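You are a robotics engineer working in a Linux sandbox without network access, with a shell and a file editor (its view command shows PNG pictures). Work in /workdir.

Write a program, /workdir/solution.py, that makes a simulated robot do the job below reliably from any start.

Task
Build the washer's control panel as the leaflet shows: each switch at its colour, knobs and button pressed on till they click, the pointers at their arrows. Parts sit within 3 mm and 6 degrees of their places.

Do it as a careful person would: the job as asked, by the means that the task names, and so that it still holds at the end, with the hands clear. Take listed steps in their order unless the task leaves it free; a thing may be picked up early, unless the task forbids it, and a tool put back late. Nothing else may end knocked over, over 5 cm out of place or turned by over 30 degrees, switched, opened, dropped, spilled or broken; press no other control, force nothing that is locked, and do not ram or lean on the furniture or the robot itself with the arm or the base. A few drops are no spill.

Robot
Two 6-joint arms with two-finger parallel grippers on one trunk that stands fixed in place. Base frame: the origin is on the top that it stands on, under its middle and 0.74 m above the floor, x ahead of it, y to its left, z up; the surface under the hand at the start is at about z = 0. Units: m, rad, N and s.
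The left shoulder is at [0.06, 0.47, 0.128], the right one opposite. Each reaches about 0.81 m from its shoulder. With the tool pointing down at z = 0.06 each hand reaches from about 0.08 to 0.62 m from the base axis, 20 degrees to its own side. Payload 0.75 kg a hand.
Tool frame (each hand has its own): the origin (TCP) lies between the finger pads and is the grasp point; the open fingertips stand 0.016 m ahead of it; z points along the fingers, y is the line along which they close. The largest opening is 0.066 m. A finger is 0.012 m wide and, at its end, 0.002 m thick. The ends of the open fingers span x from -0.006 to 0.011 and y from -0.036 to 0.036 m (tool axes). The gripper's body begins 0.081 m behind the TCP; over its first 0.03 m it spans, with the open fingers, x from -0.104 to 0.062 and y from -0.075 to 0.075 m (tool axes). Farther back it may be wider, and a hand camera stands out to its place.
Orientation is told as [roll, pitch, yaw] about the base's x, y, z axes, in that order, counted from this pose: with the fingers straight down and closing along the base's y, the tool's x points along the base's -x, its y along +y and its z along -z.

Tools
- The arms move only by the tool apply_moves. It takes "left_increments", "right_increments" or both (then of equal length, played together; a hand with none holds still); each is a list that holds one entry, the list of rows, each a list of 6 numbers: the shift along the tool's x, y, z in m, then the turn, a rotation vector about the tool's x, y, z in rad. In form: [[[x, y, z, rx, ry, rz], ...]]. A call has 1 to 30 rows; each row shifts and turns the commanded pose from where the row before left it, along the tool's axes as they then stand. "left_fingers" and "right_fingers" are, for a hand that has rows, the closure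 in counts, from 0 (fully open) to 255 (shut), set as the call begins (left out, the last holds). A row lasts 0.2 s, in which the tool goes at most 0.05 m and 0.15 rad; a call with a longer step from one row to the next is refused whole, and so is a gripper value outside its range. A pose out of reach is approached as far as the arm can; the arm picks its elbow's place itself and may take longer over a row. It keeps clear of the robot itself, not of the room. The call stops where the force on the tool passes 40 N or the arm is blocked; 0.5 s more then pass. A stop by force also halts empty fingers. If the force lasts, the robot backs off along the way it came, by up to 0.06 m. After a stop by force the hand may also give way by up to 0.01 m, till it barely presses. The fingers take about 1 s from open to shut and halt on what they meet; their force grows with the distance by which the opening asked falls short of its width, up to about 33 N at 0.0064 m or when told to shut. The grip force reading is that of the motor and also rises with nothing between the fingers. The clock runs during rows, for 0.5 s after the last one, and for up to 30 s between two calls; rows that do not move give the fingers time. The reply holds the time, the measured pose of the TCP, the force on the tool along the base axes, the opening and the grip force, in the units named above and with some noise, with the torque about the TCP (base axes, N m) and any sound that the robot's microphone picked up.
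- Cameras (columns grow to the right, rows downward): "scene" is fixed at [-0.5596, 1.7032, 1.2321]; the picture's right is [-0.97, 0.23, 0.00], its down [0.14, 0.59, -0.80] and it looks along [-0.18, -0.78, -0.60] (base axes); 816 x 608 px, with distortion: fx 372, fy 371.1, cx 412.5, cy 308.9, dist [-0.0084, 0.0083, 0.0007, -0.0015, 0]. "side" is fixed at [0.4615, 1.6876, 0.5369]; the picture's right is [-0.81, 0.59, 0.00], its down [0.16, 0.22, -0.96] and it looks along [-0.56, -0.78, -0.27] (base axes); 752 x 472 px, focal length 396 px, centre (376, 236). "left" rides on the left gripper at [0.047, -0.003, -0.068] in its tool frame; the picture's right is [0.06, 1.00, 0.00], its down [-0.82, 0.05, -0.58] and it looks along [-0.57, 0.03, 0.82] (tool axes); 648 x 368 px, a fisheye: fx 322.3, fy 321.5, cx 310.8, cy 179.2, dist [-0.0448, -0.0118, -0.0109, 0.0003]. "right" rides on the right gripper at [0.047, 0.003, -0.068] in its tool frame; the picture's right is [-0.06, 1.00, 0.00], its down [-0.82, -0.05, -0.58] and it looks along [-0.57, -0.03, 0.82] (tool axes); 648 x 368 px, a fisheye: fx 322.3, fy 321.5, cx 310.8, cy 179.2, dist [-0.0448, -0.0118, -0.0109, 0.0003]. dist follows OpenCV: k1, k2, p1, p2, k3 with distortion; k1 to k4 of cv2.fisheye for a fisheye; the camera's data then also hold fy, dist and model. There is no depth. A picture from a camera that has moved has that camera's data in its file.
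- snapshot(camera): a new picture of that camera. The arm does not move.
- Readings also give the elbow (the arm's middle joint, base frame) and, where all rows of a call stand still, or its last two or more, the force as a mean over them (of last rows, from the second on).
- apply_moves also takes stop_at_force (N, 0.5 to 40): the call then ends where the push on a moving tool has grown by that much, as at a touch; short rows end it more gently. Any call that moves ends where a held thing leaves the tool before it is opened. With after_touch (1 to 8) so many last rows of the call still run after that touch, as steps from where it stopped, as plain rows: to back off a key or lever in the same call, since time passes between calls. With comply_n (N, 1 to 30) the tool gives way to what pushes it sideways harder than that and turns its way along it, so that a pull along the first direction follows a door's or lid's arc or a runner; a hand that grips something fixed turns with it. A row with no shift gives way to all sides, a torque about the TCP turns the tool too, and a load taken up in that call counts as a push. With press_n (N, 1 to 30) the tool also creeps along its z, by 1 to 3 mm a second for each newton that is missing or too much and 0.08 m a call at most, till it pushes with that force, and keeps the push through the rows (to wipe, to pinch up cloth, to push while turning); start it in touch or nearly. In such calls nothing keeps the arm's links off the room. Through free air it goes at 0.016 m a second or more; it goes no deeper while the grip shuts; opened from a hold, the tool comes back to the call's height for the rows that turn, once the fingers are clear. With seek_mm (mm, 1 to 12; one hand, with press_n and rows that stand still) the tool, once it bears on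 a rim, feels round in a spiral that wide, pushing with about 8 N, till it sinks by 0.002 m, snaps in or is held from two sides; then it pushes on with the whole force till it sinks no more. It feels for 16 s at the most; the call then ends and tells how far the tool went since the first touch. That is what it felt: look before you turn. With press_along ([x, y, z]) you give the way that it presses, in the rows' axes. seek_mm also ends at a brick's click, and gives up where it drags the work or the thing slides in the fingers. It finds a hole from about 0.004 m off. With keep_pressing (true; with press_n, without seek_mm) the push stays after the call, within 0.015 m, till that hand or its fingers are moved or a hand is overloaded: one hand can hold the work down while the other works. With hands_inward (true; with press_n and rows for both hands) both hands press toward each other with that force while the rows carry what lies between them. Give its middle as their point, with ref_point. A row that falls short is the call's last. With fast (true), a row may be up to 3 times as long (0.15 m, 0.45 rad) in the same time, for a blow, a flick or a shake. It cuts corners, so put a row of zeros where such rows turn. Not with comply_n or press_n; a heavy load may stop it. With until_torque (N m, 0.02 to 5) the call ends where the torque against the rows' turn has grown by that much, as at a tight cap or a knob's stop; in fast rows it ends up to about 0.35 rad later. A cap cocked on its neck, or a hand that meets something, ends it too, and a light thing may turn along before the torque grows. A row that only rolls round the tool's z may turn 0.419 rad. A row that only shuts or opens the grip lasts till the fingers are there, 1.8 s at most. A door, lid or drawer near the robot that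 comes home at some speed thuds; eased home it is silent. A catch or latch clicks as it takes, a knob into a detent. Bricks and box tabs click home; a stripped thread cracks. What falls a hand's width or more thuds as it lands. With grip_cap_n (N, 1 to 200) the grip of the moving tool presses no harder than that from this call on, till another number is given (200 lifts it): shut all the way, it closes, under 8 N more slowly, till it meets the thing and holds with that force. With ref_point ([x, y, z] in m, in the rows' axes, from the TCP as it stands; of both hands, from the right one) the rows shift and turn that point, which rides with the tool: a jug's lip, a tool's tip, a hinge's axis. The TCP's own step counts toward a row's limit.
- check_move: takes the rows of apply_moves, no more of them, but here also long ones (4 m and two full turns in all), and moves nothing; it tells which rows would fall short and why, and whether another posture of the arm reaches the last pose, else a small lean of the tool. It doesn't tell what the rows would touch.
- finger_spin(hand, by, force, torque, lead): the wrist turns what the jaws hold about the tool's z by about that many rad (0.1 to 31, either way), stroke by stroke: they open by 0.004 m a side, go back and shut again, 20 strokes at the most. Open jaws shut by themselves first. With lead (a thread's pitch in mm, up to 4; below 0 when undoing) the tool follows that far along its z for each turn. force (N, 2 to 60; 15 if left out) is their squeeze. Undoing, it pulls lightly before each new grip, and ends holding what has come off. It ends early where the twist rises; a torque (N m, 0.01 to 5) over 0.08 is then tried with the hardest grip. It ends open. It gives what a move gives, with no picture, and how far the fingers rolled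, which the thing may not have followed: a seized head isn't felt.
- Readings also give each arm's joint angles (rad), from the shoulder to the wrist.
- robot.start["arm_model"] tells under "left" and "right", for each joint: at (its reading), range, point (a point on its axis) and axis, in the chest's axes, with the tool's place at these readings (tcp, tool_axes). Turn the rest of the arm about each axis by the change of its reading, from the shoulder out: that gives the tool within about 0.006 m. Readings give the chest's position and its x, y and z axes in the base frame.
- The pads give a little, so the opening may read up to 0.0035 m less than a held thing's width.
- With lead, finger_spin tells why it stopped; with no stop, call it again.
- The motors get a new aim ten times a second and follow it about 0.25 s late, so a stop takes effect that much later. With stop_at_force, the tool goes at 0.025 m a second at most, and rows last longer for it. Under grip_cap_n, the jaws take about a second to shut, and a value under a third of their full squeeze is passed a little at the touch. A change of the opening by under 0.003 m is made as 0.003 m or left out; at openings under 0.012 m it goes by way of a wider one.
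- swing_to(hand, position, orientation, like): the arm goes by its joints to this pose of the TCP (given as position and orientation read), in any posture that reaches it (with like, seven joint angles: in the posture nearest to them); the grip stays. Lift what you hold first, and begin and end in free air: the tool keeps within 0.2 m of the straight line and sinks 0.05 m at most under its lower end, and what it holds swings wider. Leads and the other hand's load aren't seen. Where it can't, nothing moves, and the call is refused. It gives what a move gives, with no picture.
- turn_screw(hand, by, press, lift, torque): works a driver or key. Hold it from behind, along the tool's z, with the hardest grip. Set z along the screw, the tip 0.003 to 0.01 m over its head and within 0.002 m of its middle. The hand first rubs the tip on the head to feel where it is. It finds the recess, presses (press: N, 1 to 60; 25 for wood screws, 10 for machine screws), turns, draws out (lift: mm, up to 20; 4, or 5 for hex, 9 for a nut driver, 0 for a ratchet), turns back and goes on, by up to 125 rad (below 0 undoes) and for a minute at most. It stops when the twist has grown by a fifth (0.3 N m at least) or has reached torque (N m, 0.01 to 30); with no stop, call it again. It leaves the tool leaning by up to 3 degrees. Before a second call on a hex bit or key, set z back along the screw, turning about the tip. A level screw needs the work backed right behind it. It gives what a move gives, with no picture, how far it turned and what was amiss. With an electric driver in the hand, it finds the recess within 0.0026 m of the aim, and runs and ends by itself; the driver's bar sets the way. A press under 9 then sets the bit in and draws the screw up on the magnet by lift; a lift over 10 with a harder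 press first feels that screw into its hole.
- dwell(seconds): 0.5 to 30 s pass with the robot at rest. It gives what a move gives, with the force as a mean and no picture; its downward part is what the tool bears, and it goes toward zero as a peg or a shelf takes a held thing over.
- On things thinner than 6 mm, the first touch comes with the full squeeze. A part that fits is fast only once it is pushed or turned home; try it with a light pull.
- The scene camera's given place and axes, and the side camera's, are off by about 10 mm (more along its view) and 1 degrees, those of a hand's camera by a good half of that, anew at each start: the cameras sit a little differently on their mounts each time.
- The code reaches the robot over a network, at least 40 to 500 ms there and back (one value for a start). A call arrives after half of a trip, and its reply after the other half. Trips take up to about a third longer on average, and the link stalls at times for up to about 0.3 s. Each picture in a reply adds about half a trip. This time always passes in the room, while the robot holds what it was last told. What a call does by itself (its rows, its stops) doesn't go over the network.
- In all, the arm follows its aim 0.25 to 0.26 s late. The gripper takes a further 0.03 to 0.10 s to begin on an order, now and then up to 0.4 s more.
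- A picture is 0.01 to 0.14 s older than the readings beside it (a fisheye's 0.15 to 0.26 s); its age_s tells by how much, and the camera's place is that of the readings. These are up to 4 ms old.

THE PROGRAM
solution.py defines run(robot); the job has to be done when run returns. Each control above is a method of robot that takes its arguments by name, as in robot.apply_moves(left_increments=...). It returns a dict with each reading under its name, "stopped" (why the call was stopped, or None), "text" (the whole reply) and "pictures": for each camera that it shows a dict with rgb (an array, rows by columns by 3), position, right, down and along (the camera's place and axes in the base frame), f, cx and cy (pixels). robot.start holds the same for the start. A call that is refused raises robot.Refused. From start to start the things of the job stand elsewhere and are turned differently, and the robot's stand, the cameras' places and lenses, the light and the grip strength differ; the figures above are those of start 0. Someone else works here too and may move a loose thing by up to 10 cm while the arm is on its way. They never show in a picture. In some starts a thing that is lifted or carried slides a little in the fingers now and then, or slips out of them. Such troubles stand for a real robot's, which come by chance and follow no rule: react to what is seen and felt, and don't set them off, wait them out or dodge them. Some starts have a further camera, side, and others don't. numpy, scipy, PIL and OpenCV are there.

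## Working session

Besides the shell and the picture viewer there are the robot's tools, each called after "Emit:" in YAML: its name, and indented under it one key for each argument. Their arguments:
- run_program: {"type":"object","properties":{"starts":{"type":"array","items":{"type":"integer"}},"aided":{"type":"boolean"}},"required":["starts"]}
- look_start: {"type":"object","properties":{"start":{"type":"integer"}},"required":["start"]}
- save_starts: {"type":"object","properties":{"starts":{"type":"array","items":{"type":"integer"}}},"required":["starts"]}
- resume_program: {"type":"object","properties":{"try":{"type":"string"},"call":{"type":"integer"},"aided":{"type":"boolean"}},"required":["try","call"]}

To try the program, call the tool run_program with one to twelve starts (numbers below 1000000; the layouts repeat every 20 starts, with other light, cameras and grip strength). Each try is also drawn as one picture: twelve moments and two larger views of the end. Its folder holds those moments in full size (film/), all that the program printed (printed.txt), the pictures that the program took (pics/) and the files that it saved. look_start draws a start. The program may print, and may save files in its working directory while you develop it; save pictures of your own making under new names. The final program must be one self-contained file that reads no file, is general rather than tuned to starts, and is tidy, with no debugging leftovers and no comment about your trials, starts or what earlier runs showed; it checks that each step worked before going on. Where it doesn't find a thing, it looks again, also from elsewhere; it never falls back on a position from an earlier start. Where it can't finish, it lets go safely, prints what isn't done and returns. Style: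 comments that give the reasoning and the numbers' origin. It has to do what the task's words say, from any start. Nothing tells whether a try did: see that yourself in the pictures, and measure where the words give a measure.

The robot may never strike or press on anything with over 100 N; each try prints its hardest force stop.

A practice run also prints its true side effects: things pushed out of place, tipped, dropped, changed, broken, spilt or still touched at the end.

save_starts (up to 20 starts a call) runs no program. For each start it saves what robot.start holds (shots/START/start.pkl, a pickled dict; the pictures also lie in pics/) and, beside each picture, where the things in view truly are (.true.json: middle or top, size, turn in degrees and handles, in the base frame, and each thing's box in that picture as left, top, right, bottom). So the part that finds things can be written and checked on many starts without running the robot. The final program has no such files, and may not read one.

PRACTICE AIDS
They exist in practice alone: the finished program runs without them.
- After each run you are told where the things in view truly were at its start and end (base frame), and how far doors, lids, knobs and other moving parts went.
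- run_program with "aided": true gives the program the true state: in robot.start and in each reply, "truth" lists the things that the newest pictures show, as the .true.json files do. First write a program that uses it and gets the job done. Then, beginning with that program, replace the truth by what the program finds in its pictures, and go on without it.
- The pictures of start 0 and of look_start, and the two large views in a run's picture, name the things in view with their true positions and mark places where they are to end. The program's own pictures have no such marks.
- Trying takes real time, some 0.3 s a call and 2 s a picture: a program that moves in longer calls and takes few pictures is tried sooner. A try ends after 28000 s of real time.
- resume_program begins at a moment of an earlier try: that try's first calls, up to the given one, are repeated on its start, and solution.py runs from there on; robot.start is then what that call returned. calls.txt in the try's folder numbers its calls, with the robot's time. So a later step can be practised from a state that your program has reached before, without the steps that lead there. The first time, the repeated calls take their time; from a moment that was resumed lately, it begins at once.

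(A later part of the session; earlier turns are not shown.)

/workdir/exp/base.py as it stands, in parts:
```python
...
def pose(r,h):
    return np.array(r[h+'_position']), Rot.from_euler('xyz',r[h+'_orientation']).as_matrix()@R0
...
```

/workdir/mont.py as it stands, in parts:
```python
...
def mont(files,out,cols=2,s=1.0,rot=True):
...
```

Emit:
run_program:
  starts: [0,4,9]
  aided: true

```text
start 0: the program ran to its end; ended at 172 s after 137 calls; force stops 0; side effects: none; picture: runs/003_start0/film.png
truly, at the start (base frame, m): panel chassis middle [0.234, 0.089, 0.021], turned -87.0 degrees; blue switch middle [0.39, 0.447, 0.026], turned -83.0 degrees; red switch middle [0.334, 0.395, 0.026], turned 27.0 degrees; black switch middle [0.388, 0.326, 0.026], turned -87.0 degrees; yellow switch middle [0.22, 0.364, 0.026], turned -4.0 degrees; green switch middle [0.297, 0.314, 0.026], turned -122.0 degrees; printed fascia middle [0.39, -0.3, 0.025], turned 165.0 degrees; small knob middle [0.229, -0.193, 0.014], turned 173.0 degrees; small knob middle [0.253, -0.138, 0.014], turned -132.0 degrees; large knob middle [0.308, -0.17, 0.014], turned -77.0 degrees; small knob middle [0.361, -0.179, 0.014], turned 86.0 degrees; start button middle [0.42, -0.174, 0.012], turned -92.0 degrees; beige knob tray middle [0.306, -0.215, 0.007], turned -92.0 degrees; panel leaflet middle [0.592, 0.09, 0.133], turned -90.0 degrees; beige switch tray middle [0.324, 0.387, 0.006], turned -91.0 degrees
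truly, at the end (base frame, m): panel chassis middle [0.234, 0.089, 0.021], turned -87.0 degrees; blue switch middle [0.39, 0.447, 0.026], turned -83.0 degrees; red switch middle [0.334, 0.395, 0.026], turned 27.0 degrees; black switch middle [0.388, 0.326, 0.026], turned -87.0 degrees; yellow switch middle [0.22, 0.364, 0.026], turned -4.0 degrees; green switch middle [0.297, 0.314, 0.026], turned -122.0 degrees; printed fascia middle [0.39, -0.3, 0.025], turned 165.0 degrees; small knob middle [0.229, -0.193, 0.014], turned 173.0 degrees; small knob middle [0.253, -0.138, 0.014], turned -132.0 degrees; large knob middle [0.308, -0.17, 0.014], turned -77.0 degrees; small knob middle [0.361, -0.179, 0.014], turned 86.0 degrees; start button middle [0.42, -0.174, 0.012], turned -92.0 degrees; beige knob tray middle [0.306, -0.215, 0.007], turned -92.0 degrees; beige switch tray middle [0.324, 0.387, 0.006], turned -91.0 degrees; panel leaflet middle [0.592, 0.09, 0.133], turned -90.0 degrees
<class 'list'>
60 0.05 0.1
120 0.035 0.0
180 0.019 0.1
255 0.0 25.8
0 0.066 0.0
real 235.126802444458

start 4: the program ran to its end; ended at 149 s after 137 calls; force stops 0; side effects: none; picture: runs/003_start4/film.png
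truly, at the start (base frame, m): panel chassis middle [0.258, 0.15, 0.021], turned 12.0 degrees; blue switch middle [0.397, 0.456, 0.026], turned -82.0 degrees; red switch middle [0.327, 0.394, 0.026], turned -100.0 degrees; black switch middle [0.407, 0.361, 0.026], turned 115.0 degrees; yellow switch middle [0.271, 0.417, 0.026], turned -81.0 degrees; green switch middle [0.224, 0.309, 0.026], turned -38.0 degrees; printed fascia middle [0.332, -0.281, 0.025], turned 0.0 degrees; small knob middle [0.22, -0.17, 0.014], turned -65.0 degrees; small knob middle [0.276, -0.14, 0.014], turned -130.0 degrees; large knob middle [0.345, -0.199, 0.014], turned -72.0 degrees; small knob middle [0.367, -0.037, 0.01], turned 170.0 degrees; start button middle [0.444, -0.17, 0.012], turned -90.0 degrees; beige knob tray middle [0.332, -0.215, 0.007], turned -90.0 degrees; panel leaflet middle [0.592, 0.09, 0.133], turned -90.0 degrees; beige switch tray middle [0.332, 0.395, 0.006], turned -90.0 degrees
truly, at the end (base frame, m): panel chassis middle [0.258, 0.15, 0.021], turned 12.0 degrees; blue switch middle [0.397, 0.456, 0.026], turned -82.0 degrees; red switch middle [0.327, 0.394, 0.026], turned -100.0 degrees; black switch middle [0.407, 0.361, 0.026], turned 115.0 degrees; yellow switch middle [0.271, 0.417, 0.026], turned -81.0 degrees; green switch middle [0.224, 0.309, 0.026], turned -38.0 degrees; printed fascia middle [0.332, -0.281, 0.025], turned 0.0 degrees; small knob middle [0.22, -0.17, 0.014], turned -65.0 degrees; small knob middle [0.276, -0.14, 0.014], turned -130.0 degrees; large knob middle [0.345, -0.199, 0.014], turned -72.0 degrees; small knob middle [0.367, -0.037, 0.01], turned 170.0 degrees; start button middle [0.444, -0.17, 0.012], turned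 -90.0 degrees; beige knob tray middle [0.332, -0.215, 0.007], turned -90.0 degrees; beige switch tray middle [0.332, 0.395, 0.006], turned -90.0 degrees; panel leaflet middle [0.592, 0.09, 0.133], turned -90.0 degrees
<class 'list'>
60 0.05 0.0
120 0.035 0.0
180 0.019 0.1
255 0.0 22.9
0 0.0656 0.1
real 217.39708828926086

start 9: the program ran to its end; ended at 170 s after 137 calls; force stops 0; side effects: none; picture: runs/003_start9/film.png
truly, at the start (base frame, m): panel chassis middle [0.29, 0.099, 0.021], turned -40.0 degrees; blue switch middle [0.397, 0.456, 0.026], turned -82.0 degrees; red switch middle [0.331, 0.353, 0.026], turned -100.0 degrees; black switch middle [0.397, 0.335, 0.026], turned -86.0 degrees; yellow switch middle [0.303, 0.42, 0.026], turned -52.0 degrees; green switch middle [0.224, 0.327, 0.026], turned -73.0 degrees; printed fascia middle [0.389, -0.313, 0.025], turned 17.0 degrees; small knob middle [0.22, -0.17, 0.014], turned -65.0 degrees; small knob middle [0.276, -0.14, 0.014], turned -130.0 degrees; large knob middle [0.332, -0.17, 0.014], turned -75.0 degrees; small knob middle [0.359, -0.119, 0.014], turned 108.0 degrees; start button middle [0.444, -0.17, 0.012], turned -90.0 degrees; beige knob tray middle [0.332, -0.215, 0.007], turned -90.0 degrees; panel leaflet middle [0.592, 0.09, 0.133], turned -90.0 degrees; beige switch tray middle [0.332, 0.395, 0.006], turned -90.0 degrees
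truly, at the end (base frame, m): panel chassis middle [0.29, 0.099, 0.021], turned -40.0 degrees; blue switch middle [0.397, 0.456, 0.026], turned -82.0 degrees; red switch middle [0.331, 0.353, 0.026], turned -100.0 degrees; black switch middle [0.397, 0.335, 0.026], turned -86.0 degrees; yellow switch middle [0.303, 0.42, 0.026], turned -52.0 degrees; green switch middle [0.224, 0.327, 0.026], turned -73.0 degrees; printed fascia middle [0.389, -0.313, 0.025], turned 17.0 degrees; small knob middle [0.22, -0.17, 0.014], turned -65.0 degrees; small knob middle [0.276, -0.14, 0.014], turned -130.0 degrees; large knob middle [0.332, -0.17, 0.014], turned -75.0 degrees; small knob middle [0.359, -0.119, 0.014], turned 108.0 degrees; start button middle [0.444, -0.17, 0.012], turned -90.0 degrees; beige knob tray middle [0.332, -0.215, 0.007], turned -90.0 degrees; panel leaflet middle [0.592, 0.09, 0.133], turned -90.0 degrees; beige switch tray middle [0.332, 0.395, 0.006], turned -90.0 degrees
<class 'list'>
60 0.05 0.0
120 0.035 0.0
180 0.019 0.0
255 0.0 19.4
0 0.0656 0.0
real 233.5949728488922
```

```bash
cd /workdir; cat > an1.py <<'E'
import sys; sys.path.insert(0,'exp')
from base import *
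np.set_printoptions(precision=3,suppress=True,linewidth=170)
IDX=[0,1,3,4,5,6]
class Kin:
    def __init__(s,m,chest):
        s.at=np.array(m['at'])[IDX]; s.pt=np.array(m['point'])[IDX]+chest; s.ax=np.array(m['axis'])[IDX]; s.ax/=np.linalg.norm(s.ax,axis=1)[:,None]
        s.tcp=np.array(m['tcp'])+chest; s.R=Rot.from_matrix(np.array(m['tool_axes']).T).as_matrix()
    def fk(s,q):
        R=np.eye(3);t=np.zeros(3);A=[];P=[]
        for a,p,d in zip(s.ax,s.pt,q-s.at):
            A.append(R@a);P.append(R@p+t)
            Q=Rot.from_rotvec(a*d).as_matrix(); t=t+R@(p-Q@p); R=R@Q
        p=R@s.tcp+t; A=np.array(A);P=np.array(P)
        return p,R@s.R,np.vstack([np.cross(A,p-P).T,A.T])
    def ik(s,p,R,q):
        q=q.copy()
        for i in range(20):
            a,B,J=s.fk(q); e=np.r_[p-a,Rot.from_matrix(R@B.T).as_rotvec()]
            q+=np.linalg.solve(J,e)
            if abs(e).max()<1e-7:break
        return q
if __name__=='__main__':
  for st in (0,4,9):
    L=pickle.load(open(f'runs/003_start{st}/log.pkl','rb'))
    K=Kin(L[0]['r']['arm_model']['left'],np.array([0,0,0.128]))
    E=[];T=[];err=[]
    for l in L[2:]:
        if l['name'] not in('move','dwell'): continue
        r=l['r'];q=np.array(r['left_joint angles'])[IDX]; p,R=pose(r,'left'); a,B,J=K.fk(q)
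        err.append(np.r_[(a-p)*1e3,np.degrees(Rot.from_matrix(R@B.T).as_rotvec())])
        qm=K.ik(p,R,q); qc=K.ik(*l['cmd']['left'],q)
        tau=J.T@np.r_[r['left_mean force'],r['left_torque']]
        E.append(qc-qm);T.append(tau)
        if st==0 and (l['tag'].startswith('ax0') or l['tag'].startswith('ax2') or l['name']=='dwell' or l['tag']=='view'): print('%-8s'%l['tag'],((p-l['cmd']['left'][0])*1e3).round(1),'q',(qm*1e3).round(0),'e',((qc-qm)*1e3).round(1),'tau',tau.round(2))
    E=np.array(E);T=np.array(T);print('fk err',np.mean(err,0),np.std(err,0))
    for j in range(6):
        k=np.polyfit(E[:,j],T[:,j],1);print(j,k,np.std(T[:,j]-np.polyval(k,E[:,j])).round(3),np.percentile(E[:,j],[2,98])*1e3)
E
python3 an1.py
```

```text
ax0 2    [-0.4 -1.7  7.1] q [1142.  271. 1655.   -3. 1205.  449.] e [ -4.2  11.3   8.4   3.6  -8.  -10.6] tau [ 0.19 -1.26 -0.45  0.19  0.54  0.06]
ax0 4    [-0.4 -0.8  6.8] q [1138.  272. 1655.   -5. 1205.  444.] e [-4.1 12.9  4.9  5.5 -6.9 -9.2] tau [ 0.17 -0.66  0.76  0.18  0.98  0.07]
ax0 6    [-0.8  0.   5.8] q [1133.  273. 1656.   -5. 1203.  439.] e [-3.9 14.  -0.3  5.  -3.7 -8.8] tau [ 0.27 -0.37  1.39  0.19  1.26  0.01]
ax0 8    [-0.8  0.9  4.4] q [1128.  278. 1655.   -5. 1205.  436.] e [ -3.1  12.1  -2.5   5.1  -4.1 -10. ] tau [ 0.23 -0.21  1.87  0.21  1.64  0.04]
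ax0 10   [-2.2  0.9  4.1] q [1127.  279. 1654.   -5. 1204.  435.] e [ -6.   13.6  -5.9   5.1  -2.2 -13. ] tau [0.22 0.87 3.92 0.19 2.32 0.06]
ax0 12   [-1.9  1.7  3. ] q [1121.  282. 1653.   -5. 1204.  429.] e [ -4.6  12.8  -8.6   5.1  -0.9 -11.5] tau [0.22 1.   4.24 0.19 2.52 0.07]
ax0 14   [-1.9  1.1  3.3] q [1117.  285. 1648.   -5. 1204.  425.] e [ -5.1  12.9  -7.7   5.    0.4 -12. ] tau [0.37 0.93 4.14 0.22 2.38 0.01]
ax0 16   [-1.7  0.6  3.7] q [1114.  288. 1642.   -6. 1205.  420.] e [ -5.5  12.9  -6.3   5.9   0.8 -10.8] tau [0.3  0.9  3.69 0.19 2.01 0.03]
ax0 14   [0.4 0.5 3.6] q [1113.  288. 1642.   -6. 1205.  420.] e [-1.2  9.6 -1.7  5.9 -0.5 -6.4] tau [ 0.18 -0.68  0.02  0.13  0.43 -0.  ]
ax0 12   [2.1 0.5 3.4] q [1114.  288. 1643.   -6. 1204.  420.] e [ 2.4  7.1  1.4  5.9 -1.1 -2.9] tau [-0.31 -0.81 -0.24 -0.12  0.33 -0.03]
ax0 10   [ 2.1 -0.3  3. ] q [1119.  289. 1642.   -5. 1205.  425.] e [ 1.9  3.3  5.7  5.  -3.5 -3. ] tau [-0.31 -1.2  -1.94 -0.12 -0.74 -0.03]
ax0 8    [ 2.  -0.2  1.9] q [1123.  290. 1645.   -4. 1206.  428.] e [ 2.2 -0.1  6.9  4.3 -5.3 -2.5] tau [-0.3  -1.37 -2.33 -0.11 -0.76 -0.01]
ax0 6    [2.2 0.1 1.1] q [1127.  289. 1650.   -5. 1204.  433.] e [ 2.3 -1.5  6.2  5.8 -5.  -2.9] tau [-0.3  -1.23 -2.72 -0.12 -1.11 -0.01]
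ax0 4    [ 2.1  0.8 -0.8] q [1131.  289. 1656.   -6. 1202.  438.] e [ 2.7 -4.4  3.8  5.9 -4.1 -3.5] tau [-0.32 -1.23 -2.8  -0.12 -1.19  0.02]
ax0 2    [ 2.1  0.9 -1.7] q [1134.  289. 1660.   -4. 1201.  440.] e [ 3.4 -6.9  4.2  4.5 -4.9 -1.3] tau [-0.38 -0.85 -2.95 -0.14 -1.46 -0.01]
ax0 0    [ 1.   0.2 -2.3] q [1142.  288. 1663.   -5. 1199.  448.] e [-0.  -8.4  4.3  5.4 -3.9 -5.1] tau [-0.2  -0.84 -2.82 -0.09 -1.36 -0.03]
ax0 -2   [ 1.6 -0.3 -2.3] q [1146.  287. 1664.   -5. 1199.  452.] e [  0.8 -10.5   7.5   5.4  -5.   -4.3] tau [-0.18 -0.88 -3.06 -0.04 -1.49 -0.01]
ax0 -4   [ 2.   0.  -3.3] q [1149.  287. 1668.   -5. 1197.  455.] e [  2.  -12.8   7.3   5.4  -4.8  -3.1] tau [-0.25 -0.68 -3.13 -0.12 -1.66 -0.04]
ax0 -6   [ 2.3  0.  -4.1] q [1153.  287. 1670.   -5. 1197.  459.] e [  2.7 -15.5   8.5   5.4  -5.5  -2.4] tau [-0.25 -0.65 -3.29 -0.06 -1.88 -0.01]
ax0 -8   [ 1.6  0.7 -5.7] q [1158.  286. 1678.   -5. 1194.  465.] e [  1.6 -16.9   4.7   5.8  -4.   -4.6] tau [-0.18 -0.31 -3.23 -0.07 -1.92 -0.01]
ax0 -6   [-0.4  0.8 -5.5] q [1158.  286. 1678.   -5. 1195.  465.] e [ -2.7 -13.9   1.    5.8  -3.2  -8.9] tau [ 0.18  0.62 -0.92  0.09 -0.97  0.01]
ax0 -4   [-1.8  0.8 -5.2] q [1157.  286. 1676.   -5. 1196.  464.] e [ -5.8 -11.8  -1.1   5.8  -3.2 -12. ] tau [ 0.25  1.25  0.8   0.2  -0.16  0.06]
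ax0 -2   [-1.3  1.6 -4.8] q [1150.  286. 1676.   -5. 1196.  458.] e [ -3.7  -8.8  -4.1   5.4  -1.8 -10.8] tau [0.15 1.24 1.25 0.14 0.26 0.07]
ax0 0    [-1.1  0.8 -3.5] q [1146.  286. 1670.   -5. 1196.  453.] e [ -4.   -6.9  -2.2   5.4  -1.1 -10.1] tau [0.36 1.95 3.16 0.19 1.24 0.02]
ax2 2    [-0.9 -1.3 -5.8] q [1148.  293. 1661.   -5. 1199.  454.] e [ -5.6 -15.8   2.9   5.4   2.6 -10.7] tau [ 0.18  0.38 -1.32  0.14 -1.3   0.03]
ax2 4    [-1.2 -0.3 -7.6] q [1148.  292. 1661.   -6. 1204.  454.] e [ -5.8 -17.7  -0.6   6.4   3.2 -11.2] tau [ 0.07  1.29  0.01  0.06 -0.84  0.03]
ax2 6    [-1.6  0.8 -8.9] q [1148.  291. 1660.   -6. 1211.  455.] e [ -5.4 -18.9  -3.5   5.9   2.  -11.5] tau [0.2  2.21 2.03 0.12 0.16 0.04]
ax2 8    [ -1.7   1.3 -10.1] q [1147.  291. 1658.   -6. 1217.  456.] e [ -5.3 -20.9  -4.9   6.4   1.7 -12.6] tau [0.12 2.31 2.14 0.07 0.17 0.02]
ax2 10   [ -1.7   1.3 -11. ] q [1147.  291. 1654.   -5. 1223.  455.] e [ -4.9 -23.   -5.    5.5   2.1 -11.8] tau [0.29 2.4  2.08 0.15 0.1  0.03]
ax2 12   [ -1.4   1.4 -11.6] q [1147.  290. 1651.   -7. 1228.  456.] e [ -5.  -24.1  -5.4   7.4   2.8 -12.5] tau [ 0.33  2.52  1.96  0.24 -0.05  0.04]
ax2 14   [ -1.6   1.5 -12.1] q [1146.  289. 1646.   -4. 1237.  454.] e [ -4.1 -26.   -4.5   4.6   0.5 -10.6] tau [ 0.2   2.78  1.72  0.1  -0.37  0.  ]
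ax2 16   [ -1.5   1.6 -13. ] q [1147.  288. 1644.   -6. 1241.  455.] e [ -4.6 -27.2  -5.8   6.5   2.2 -11.7] tau [ 0.3   2.76  1.82  0.17 -0.27  0.03]
ax2 14   [ -1.2   1.2 -10.4] q [1146.  288. 1643.   -5. 1240.  454.] e [ -3.9 -24.2  -1.    5.5  -2.9 -10.7] tau [ 0.32  1.72  0.23  0.19 -0.54  0.04]
ax2 12   [-0.6  0.2 -8.1] q [1146.  286. 1644.   -6. 1233.  454.] e [ -3.8 -20.5   1.8   5.9  -1.7 -10.8] tau [ 0.09  0.48 -2.01  0.08 -1.42  0.05]
ax2 10   [-0.3  0.  -6.9] q [1145.  286. 1646.   -5. 1227.  453.] e [ -2.9 -18.5   3.1   5.   -2.4  -9.6] tau [ 0.15 -0.47 -3.49  0.06 -2.03  0.01]
ax2 8    [-0.1 -0.2 -5.4] q [1146.  285. 1649.   -7. 1222.  454.] e [ -3.5 -15.5   3.8   6.8  -2.6 -10.9] tau [ 0.06 -0.53 -3.36  0.03 -1.88  0.02]
ax2 6    [-0.1 -0.5 -4. ] q [1145.  285. 1652.   -6. 1217.  454.] e [ -3.3 -13.1   5.2   5.9  -3.8 -10.5] tau [ 0.23 -0.61 -3.1   0.19 -1.62  0.04]
ax2 4    [ 0.4 -0.9 -2.7] q [1145.  285. 1655.   -7. 1209.  454.] e [ -3.2 -10.3   5.7   7.2  -2.1 -11. ] tau [ 0.21 -0.85 -3.12  0.12 -1.56  0.02]
ax2 2    [ 0.6 -1.4 -1.1] q [1145.  286. 1655.   -5. 1207.  453.] e [-2.7 -9.   9.5  5.8 -5.4 -9.9] tau [ 0.28 -1.11 -3.    0.15 -1.37  0.04]
ax2 0    [ 0.1 -0.5 -0.7] q [1145.  285. 1662.   -5. 1200.  453.] e [ -2.9  -5.3   5.5   5.8  -5.  -10.1] tau [ 0.04 -0.82 -2.45  0.07 -1.07  0.05]
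ax2 -2   [ 0.4 -0.9  1.1] q [1145.  284. 1664.   -5. 1195.  453.] e [-2.6 -1.9  6.8  5.8 -5.3 -9.8] tau [ 0.1  -1.17 -2.56  0.12 -1.05  0.08]
ax2 -4   [ 0.5 -1.3  2.6] q [1145.  284. 1666.   -6. 1190.  455.] e [ -3.    0.6   8.4   6.2  -6.3 -11.4] tau [ 0.2  -1.34 -2.4   0.13 -0.82  0.05]
ax2 -6   [ 0.3 -0.9  2.4] q [1145.  285. 1672.   -6. 1182.  455.] e [ -3.    1.8   5.9   6.2  -5.  -11.5] tau [ 0.15 -1.48 -2.44  0.09 -0.79  0.05]
ax2 -8   [ 0.8 -1.4  3.6] q [1145.  285. 1675.   -6. 1175.  453.] e [-2.4  4.   6.8  6.2 -3.7 -9.9] tau [ 0.04 -1.57 -2.2   0.   -0.58  0.02]
ax2 -6   [ 0.7 -1.2  1.3] q [1145.  285. 1676.   -6. 1174.  453.] e [-2.4  1.8  1.9  6.2  3.5 -9.9] tau [ 0.09 -0.16  0.44  0.07  0.17  0.02]
ax2 -4   [ 0.2 -0.2 -0.4] q [1145.  285. 1676.   -6. 1181.  454.] e [ -2.7  -0.4  -0.8   6.7   2.6 -10.4] tau [0.02 0.51 1.26 0.03 0.36 0.03]
ax2 -2   [-0.4  0.8 -2.2] q [1145.  285. 1675.   -6. 1188.  453.] e [ -2.7  -2.9  -3.5   5.8   1.6 -10. ] tau [-0.12  1.33  2.93 -0.01  1.19  0.01]
ax2 0    [-0.2  0.9 -3. ] q [1145.  285. 1669.   -6. 1196.  453.] e [-2.4 -6.  -1.7  6.4 -0.7 -9.8] tau [ 0.21  1.64  3.28  0.11  1.29 -0.01]
         [ 0.   0.5 -2.5] q [1145.  285. 1668.   -7. 1196.  454.] e [ -2.7  -5.7  -0.4   7.3  -0.5 -10.6] tau [0.06 1.31 2.53 0.03 0.97 0.01]
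         [ 0.2  0.2 -2.1] q [1144.  284. 1668.   -6. 1194.  453.] e [-2.2 -4.7 -0.5  6.3  1.2 -9.6] tau [-0.04  0.95  1.8   0.    0.66  0.01]
         [ 0.4 -0.4 -1.5] q [1144.  285. 1664.   -6. 1197.  453.] e [-2.3 -5.8  3.4  6.3 -1.5 -9.8] tau [ 0.12  0.74  1.3   0.03  0.45 -0.01]
view     [ 1.7 -2.   6.6] q [ 1144.   290.  1683.    -8.  1157. -1474.] e [-1.2  8.5 10.9  6.8 -7.  -1.9] tau [-0.02 -1.12 -0.08 -0.06  0.44 -0.  ]
view     [1.4 2.  3.3] q [ 1335.   295.  1559.  -428.  1427. -1190.] e [ 2.2 12.1 -7.6  5.3  2.5 -0.6] tau [-1.06  0.52  3.6   0.51  2.11  0.  ]
view     [ 0.8 -2.   8.3] q [  982.   296.  1709.   375.  1169. -1794.] e [-2.8 15.9  7.3  4.7 -3.3 -5.7] tau [ 0.07 -1.76 -1.58  0.29  0.02 -0.02]
view     [ 0.5  2.1 -1.7] q [1143.  298. 1700.   -9. 1148. -600.] e [-0.3  0.7 -7.3  8.   3.1 -3.9] tau [-0.19  1.72  3.28 -0.02  1.28 -0.03]
view     [1.  0.9 3.9] q [1239.  485. 1253. -215. 1776. -510.] e [ 1.1 11.9 -4.4  3.9  3.   0.3] tau [-0.66  0.65  3.58  0.2   2.2  -0.03]
view     [-0.6 -1.1 -6.4] q [1041.  183. 1929.  305.  810. -898.] e [ -4.9 -24.2  15.2  11.4 -14.3  -7.2] tau [-0.28  0.4  -3.57  0.24 -2.09 -0.01]
view     [1.1 1.4 4.6] q [1140.  284. 1699.   -3. 1149.  259.] e [ 2.4 14.9 -5.9  3.1  1.7  9.5] tau [-0.28  0.88  4.   -0.06  2.21 -0.01]
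view     [-1.   1.3  5.1] q [1101.  519. 1192.   92. 1847.  230.] e [-3.5 15.7 -6.4  6.2 -0.2  0.6] tau [ 0.47  0.66  3.67 -0.05  2.28  0.04]
view     [ 1.6 -0.3 -7.5] q [1192.  150. 1981. -174.  704.  433.] e [  1.3 -23.7   7.9   6.1  -2.9  -2. ] tau [ 0.13  0.4  -3.4  -0.06 -1.94  0.05]
view     [-0.9  0.6  3.4] q [1146.  286. 1700.   -6. 1148. 1136.] e [-4.3 12.3 -6.3  6.6  2.4  5.1] tau [ 0.32  0.97  4.18  0.02  2.26 -0.1 ]
view     [-1.  -0.1  3.5] q [ 981.  384. 1418.  349. 1590.  937.] e [-6.3  6.4  4.8  9.1 -5.6 -4.9] tau [ 1.21  0.86  3.82 -0.34  2.52 -0.04]
view     [ 1.6  0.7 -7.6] q [1297.  269. 1810. -399. 1022. 1494.] e [  3.  -22.4   5.6   2.2  -3.6   4.6] tau [ 0.45  0.28 -3.67 -0.36 -2.27  0.01]
view     [-0.7  1.4  4.3] q [1144.  283. 1701.   -4. 1150. 2007.] e [-2.4 15.  -7.2  5.2 -0.1  6.2] tau [ 0.23  0.87  3.87 -0.01  2.09 -0.04]
view     [ 1.2 -2.5 -7.2] q [ 949.  189. 1747.  461. 1146. 1639.] e [ -3.7 -22.8   8.7   5.6   3.8  -0.3] tau [-0.8   0.38 -3.64  0.33 -2.84 -0.01]
view     [1.4 1.  4.2] q [1277.  404. 1556. -301. 1379. 2233.] e [ 1.3 12.  -4.5  5.8  0.7  3.9] tau [-0.83  0.78  3.89  0.36  2.19  0.  ]
fk err [-0.179 -0.045  0.076  0.013 -0.02  -0.034] [0.264 0.24  0.289 0.061 0.041 0.055]
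0 [-79.792  -0.157] 0.228 [-6.312  2.741]
1 [-12.729   0.175] 1.093 [-26.894  15.071]
2 [-412.176    0.596] 1.381 [-7.968 12.711]
3 [11.662 -0.01 ] 0.145 [3.023 8.056]
4 [252.295   0.357] 1.295 [-9.662  4.055]
5 [-3.672 -0.012] 0.028 [-12.611   5.393]
fk err [-0.041 -0.019  0.035  0.003  0.016  0.031] [0.283 0.241 0.296 0.069 0.049 0.072]
0 [-64.193  -0.049] 0.214 [-6.406  3.9  ]
1 [-15.027   0.222] 0.994 [-21.305  15.134]
2 [-313.31    0.06] 1.416 [-13.262  12.296]
3 [-1.435 -0.005] 0.152 [-2.569  5.885]
4 [192.877   0.2  ] 1.098 [-9.333  5.314]
5 [-2.706 -0.006] 0.032 [-7.602 11.683]
fk err [-0.07  -0.104 -0.037  0.011 -0.013  0.006] [0.257 0.257 0.307 0.074 0.053 0.062]
0 [-54.48   -0.026] 0.237 [-4.62  4.19]
1 [-1.344  0.295] 1.053 [-25.698  13.085]
2 [-367.343    1.063] 1.559 [-7.146 14.214]
3 [-13.913   0.011] 0.126 [-3.735  5.034]
4 [260.518   0.192] 1.286 [-7.284  4.951]
5 [-3.372  0.008] 0.029 [-5.689  7.692]
```

```bash
cd /workdir; cat > ld.py <<'E'
import pickle,cv2,numpy as np
def load(run):
    L=pickle.load(open(f'runs/{run}/log.pkl','rb'))
    out=[];last=None
    for l in L:
        r=l['r']
        if 'left_position' in r: last=r
        for c,p in r['pictures'].items():
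            if l['name']=='start' and c in('scene','side'): continue
            p=dict(p); p['rgb']=cv2.imdecode(np.frombuffer(p['png'],np.uint8),1); p['cam']=c; p['tag']=l['tag']; p['r']=last; p['truth']=r.get('truth'); p['cmd']=l.get('cmd'); out.append(p)
    return out,L
E
python3 -c "
from ld import *; from mont import mont
for st in (4,9):
    P,L=load(f'003_start{st}')
    V=[p for p in P if p['tag']=='view']
    mont([p['rgb'][...,::-1] for p in V],f'v/s{st}.png',3,0.7)
"
```

```text
(no output)
```

View /workdir/v/s4.png

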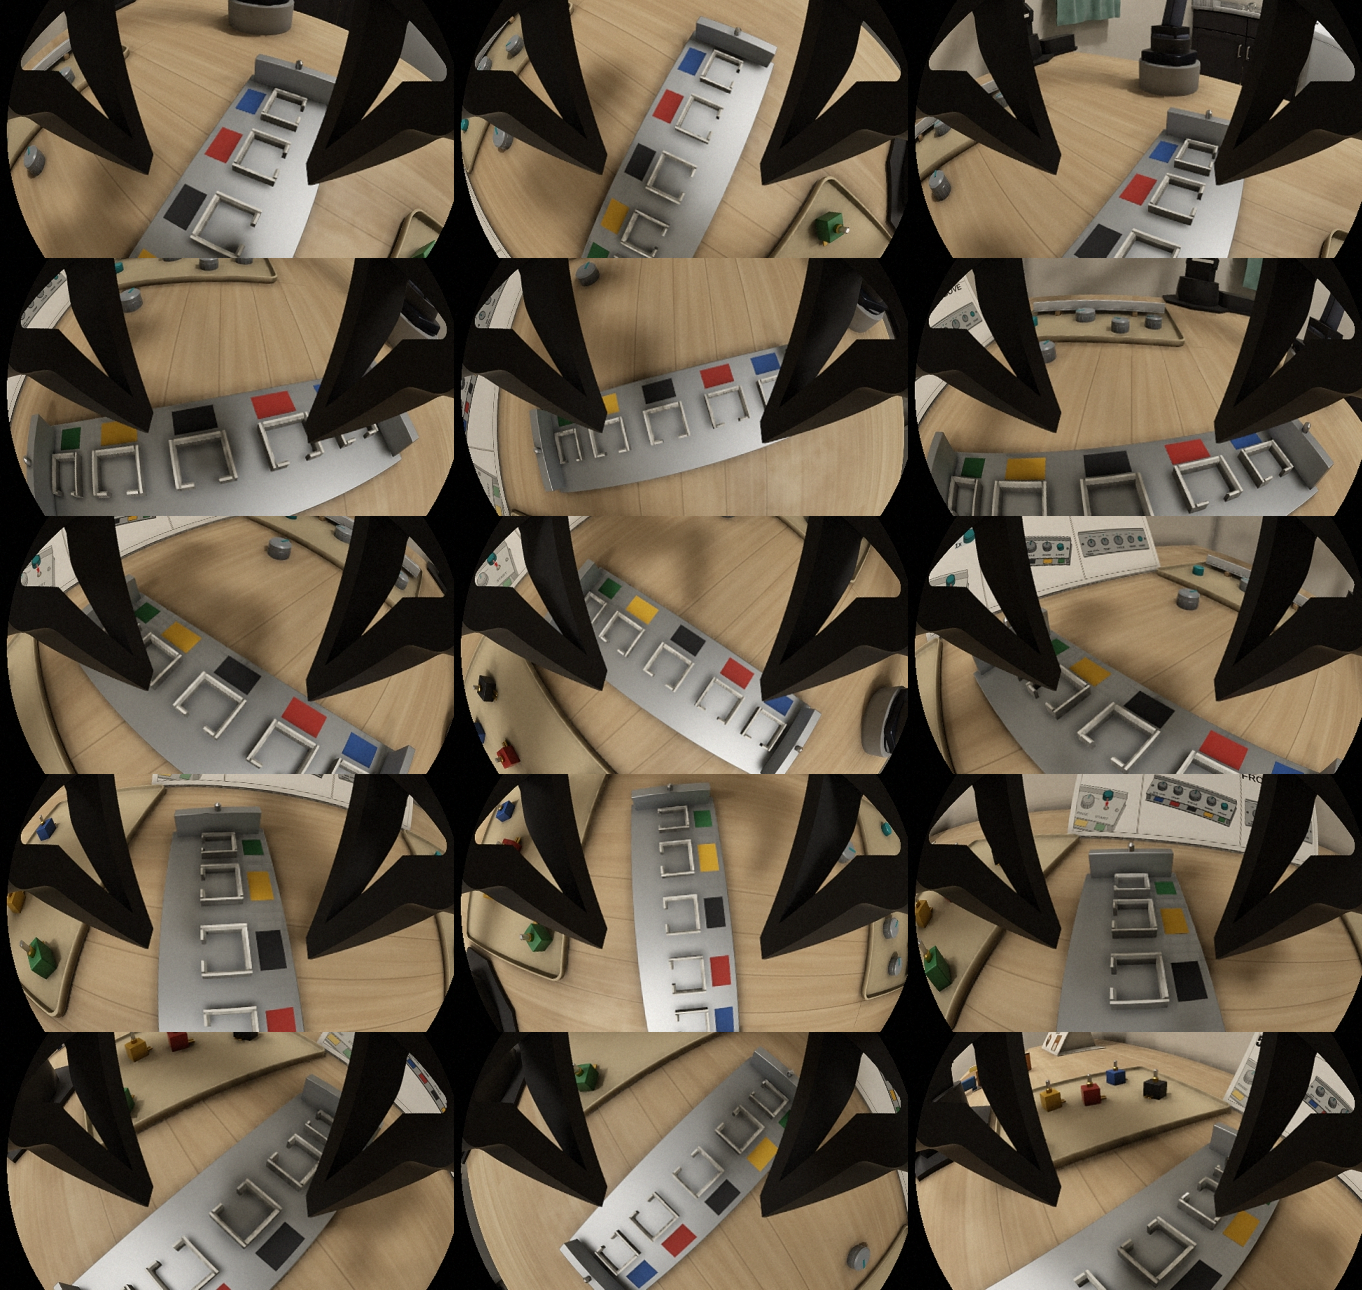

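```bash
cd /workdir; python3 -c "
from ld import *; from mont import mont
P,L=load('003_start4')
V=[p['rgb'][::-1,::-1,::-1] for p in P if p['tag']=='view']
def cr(i,x,y): return V[i][y:y+130,x:x+200]
mont([cr(3,210,205),cr(9,240,20),cr(9,230,180),cr(11,220,20),cr(11,230,220),cr(0,300,50)],'v/a.png',2,3.4,rot=False)
"
```

```text
(no output)
```

View /workdir/v/a.png

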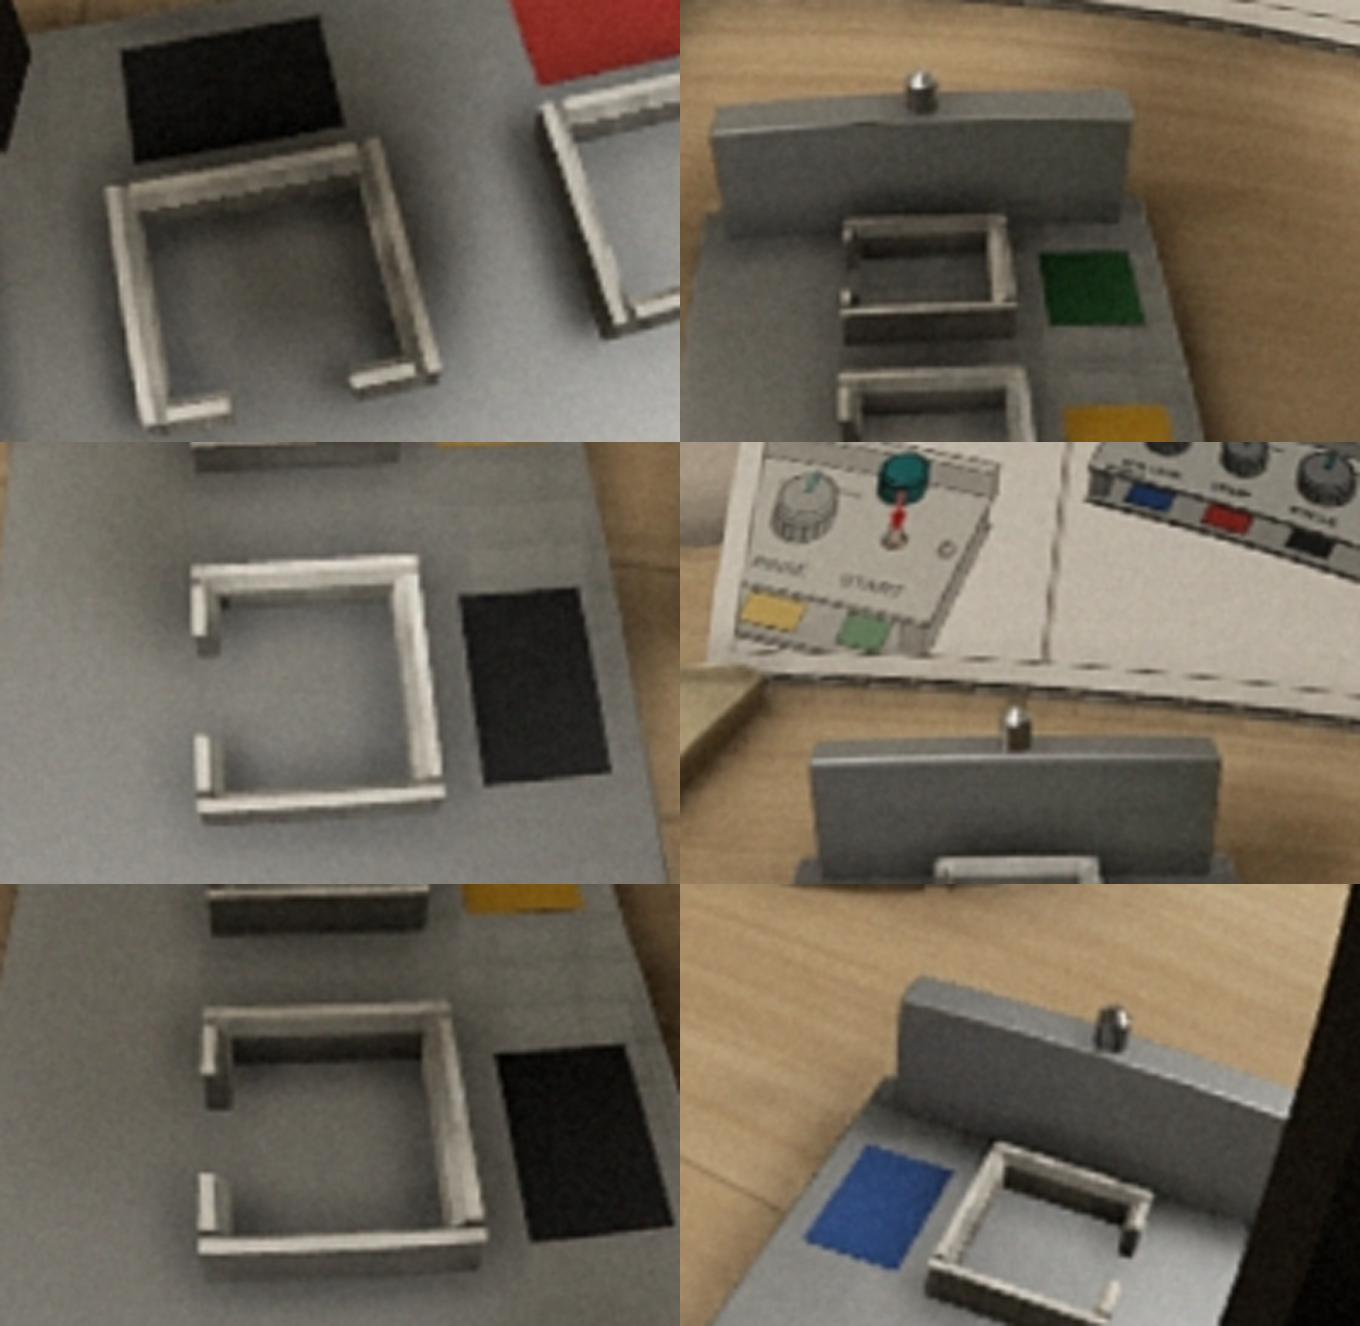

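```bash
cd /workdir; cat > geo.py <<'E'
import numpy as np, cv2
from scipy.spatial.transform import Rotation as Rot
def T_(R=np.eye(3),p=(0,0,0)):
    T=np.eye(4);T[:3,:3]=R;T[:3,3]=p;return T
def inv(T): return T_(T[:3,:3].T,-T[:3,:3].T@T[:3,3])
def app(T,P): return np.asarray(P)@T[:3,:3].T+T[:3,3]
def rz(a): return Rot.from_rotvec([0,0,a]).as_matrix()
def camT(p): return T_(Rot.from_matrix(np.array([p['right'],p['down'],p['along']]).T).as_matrix(),p['position'])
def proj(p,X):
    X=np.asarray(X,float); r=np.hypot(X[...,0],X[...,1])+1e-12; th=np.arctan2(r,X[...,2]); k=p['dist']; t2=th*th
    s=th*(1+t2*(k[0]+t2*(k[1]+t2*(k[2]+t2*k[3]))))/r
    return np.stack([p['f']*s*X[...,0]+p['cx'],p['fy']*s*X[...,1]+p['cy']],-1)
def unproj(p,uv):
    uv=np.asarray(uv,float); x=(uv[...,0]-p['cx'])/p['f']; y=(uv[...,1]-p['cy'])/p['fy']; d=np.hypot(x,y)+1e-12; k=p['dist']; th=d.copy()
    for i in range(12):
        t2=th*th; th=d/(1+t2*(k[0]+t2*(k[1]+t2*(k[2]+t2*k[3]))))
    return np.stack([np.sin(th)*x/d,np.sin(th)*y/d,np.cos(th)],-1)
def rect(p,Tco,xr,yr,z,res):
    xs=np.arange(xr[0],xr[1],res); ys=np.arange(yr[1],yr[0],-res); X,Y=np.meshgrid(xs,ys)
    uv=proj(p,app(Tco,np.stack([X,Y,np.full_like(X,z)],-1))).astype(np.float32)
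    return cv2.remap(p['rgb'],uv[...,0],uv[...,1],cv2.INTER_CUBIC)
def grid(im,xr,yr,res,step=0.01,col=(255,0,255)):
    im=im.copy()
    for x in np.arange(np.ceil(xr[0]/step)*step,xr[1],step):
        u=int(round((x-xr[0])/res)); cv2.line(im,(u,0),(u,8),col,1); cv2.putText(im,'%d'%round(x*1e3),(u-10,20),0,0.33,col,1)
        for y in np.arange(np.ceil(yr[0]/step)*step,yr[1],step): im[min(int(round((yr[1]-y)/res)),im.shape[0]-1),min(u,im.shape[1]-1)]=col
    for y in np.arange(np.ceil(yr[0]/step)*step,yr[1],step):
        v=int(round((yr[1]-y)/res)); cv2.line(im,(0,v),(8,v),col,1); cv2.putText(im,'%d'%round(y*1e3),(10,v+4),0,0.33,col,1)
    return im
def truthT(t): return T_(rz(np.radians(t['yaw'])),[t['centre'][0],t['centre'][1],t['foot_top_z'][0]])
E
python3 -c "
from ld import *; from geo import *; from mont import mont
ims=[]
for st,i in ((4,10),(4,4),(9,7)):
    P,L=load(f'003_start{st}')
    V=[p for p in P if p['tag']=='view']; p=V[i]
    t=[t for t in L[0]['r']['truth'] if t['name']=='panel chassis'][0]
    xr=(-.16,.16);yr=(-.06,.06)
    ims.append(grid(rect(p,inv(camT(p))@truthT(t),xr,yr,0.004,0.00025),xr,yr,0.00025)[...,::-1])
mont(ims,'v/a.png',1,1,rot=False)
"
```

```text
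(no output)
```

View /workdir/v/a.png

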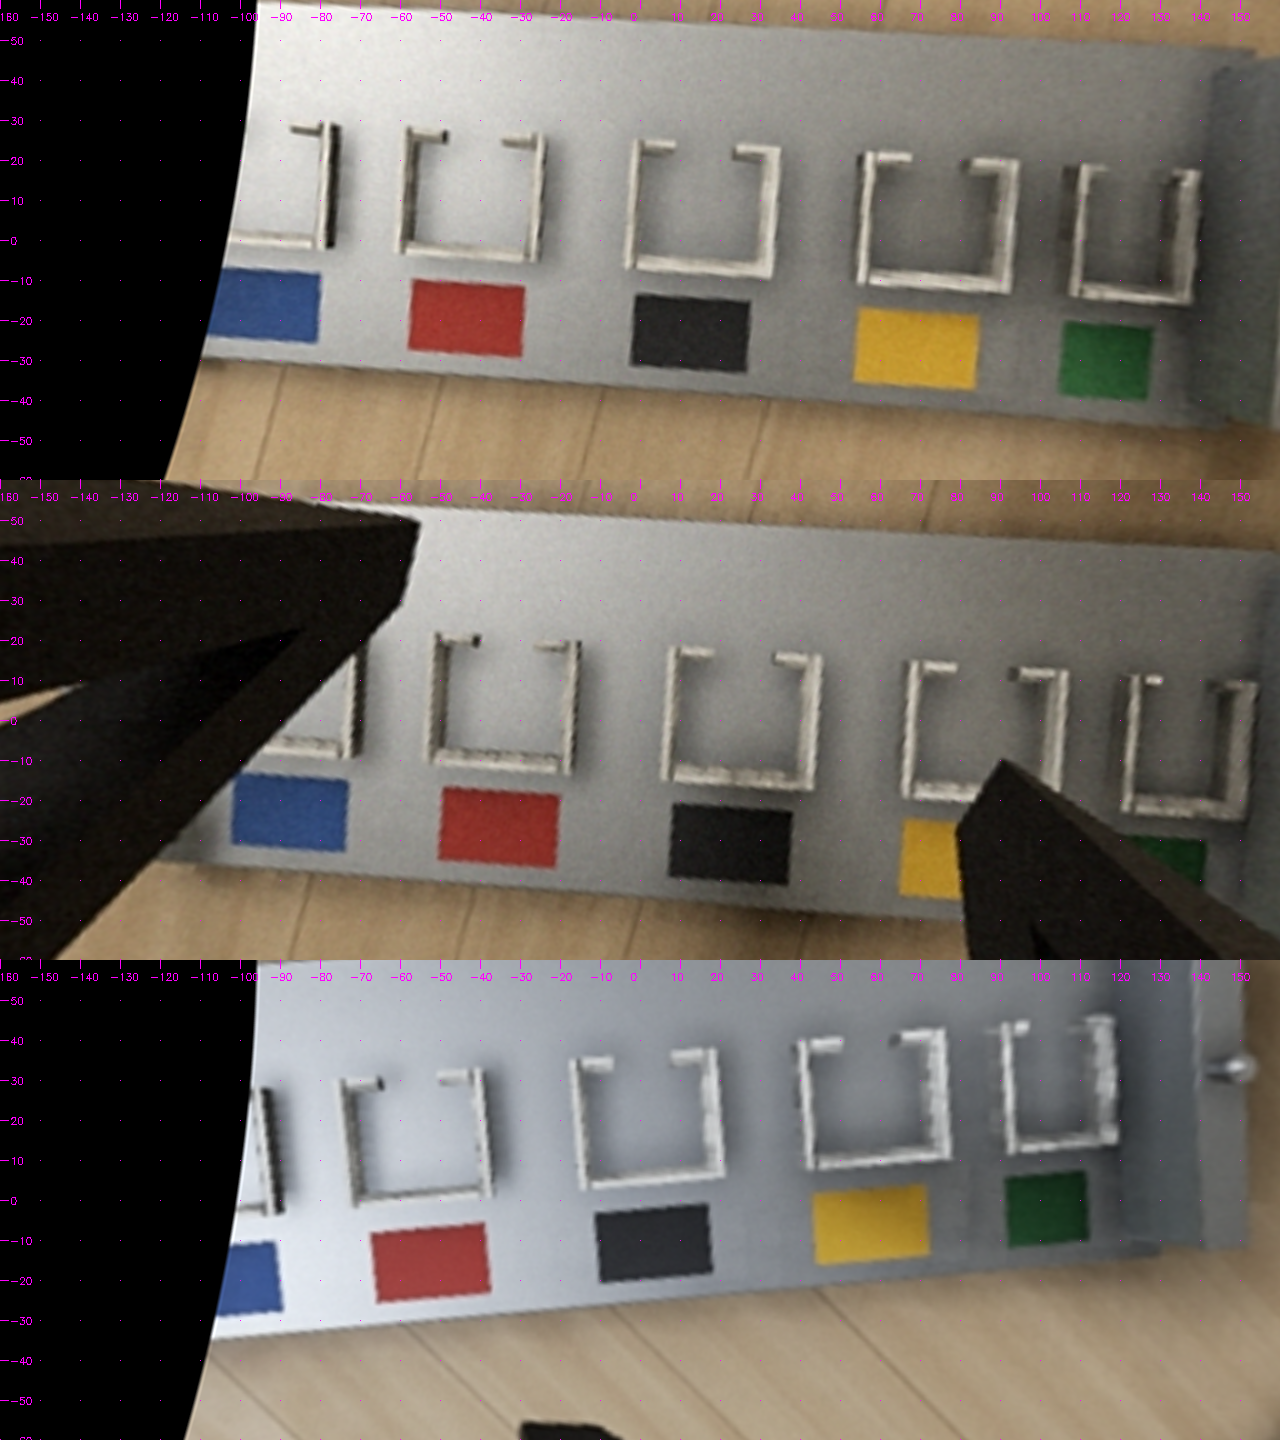

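```bash
cd /workdir; python3 -c "
from ld import *; from mont import mont
P,L=load('003_start9')
V=[p['rgb'][...,::-1] for p in P if p['tag'].startswith('fing')]
V=[(255*(v/255.)**0.55).astype(np.uint8) for v in V]
mont([V[4],V[1],V[2],V[3]],'v/a.png',2,1.1,rot=False)
"
```

```text
(no output)
```

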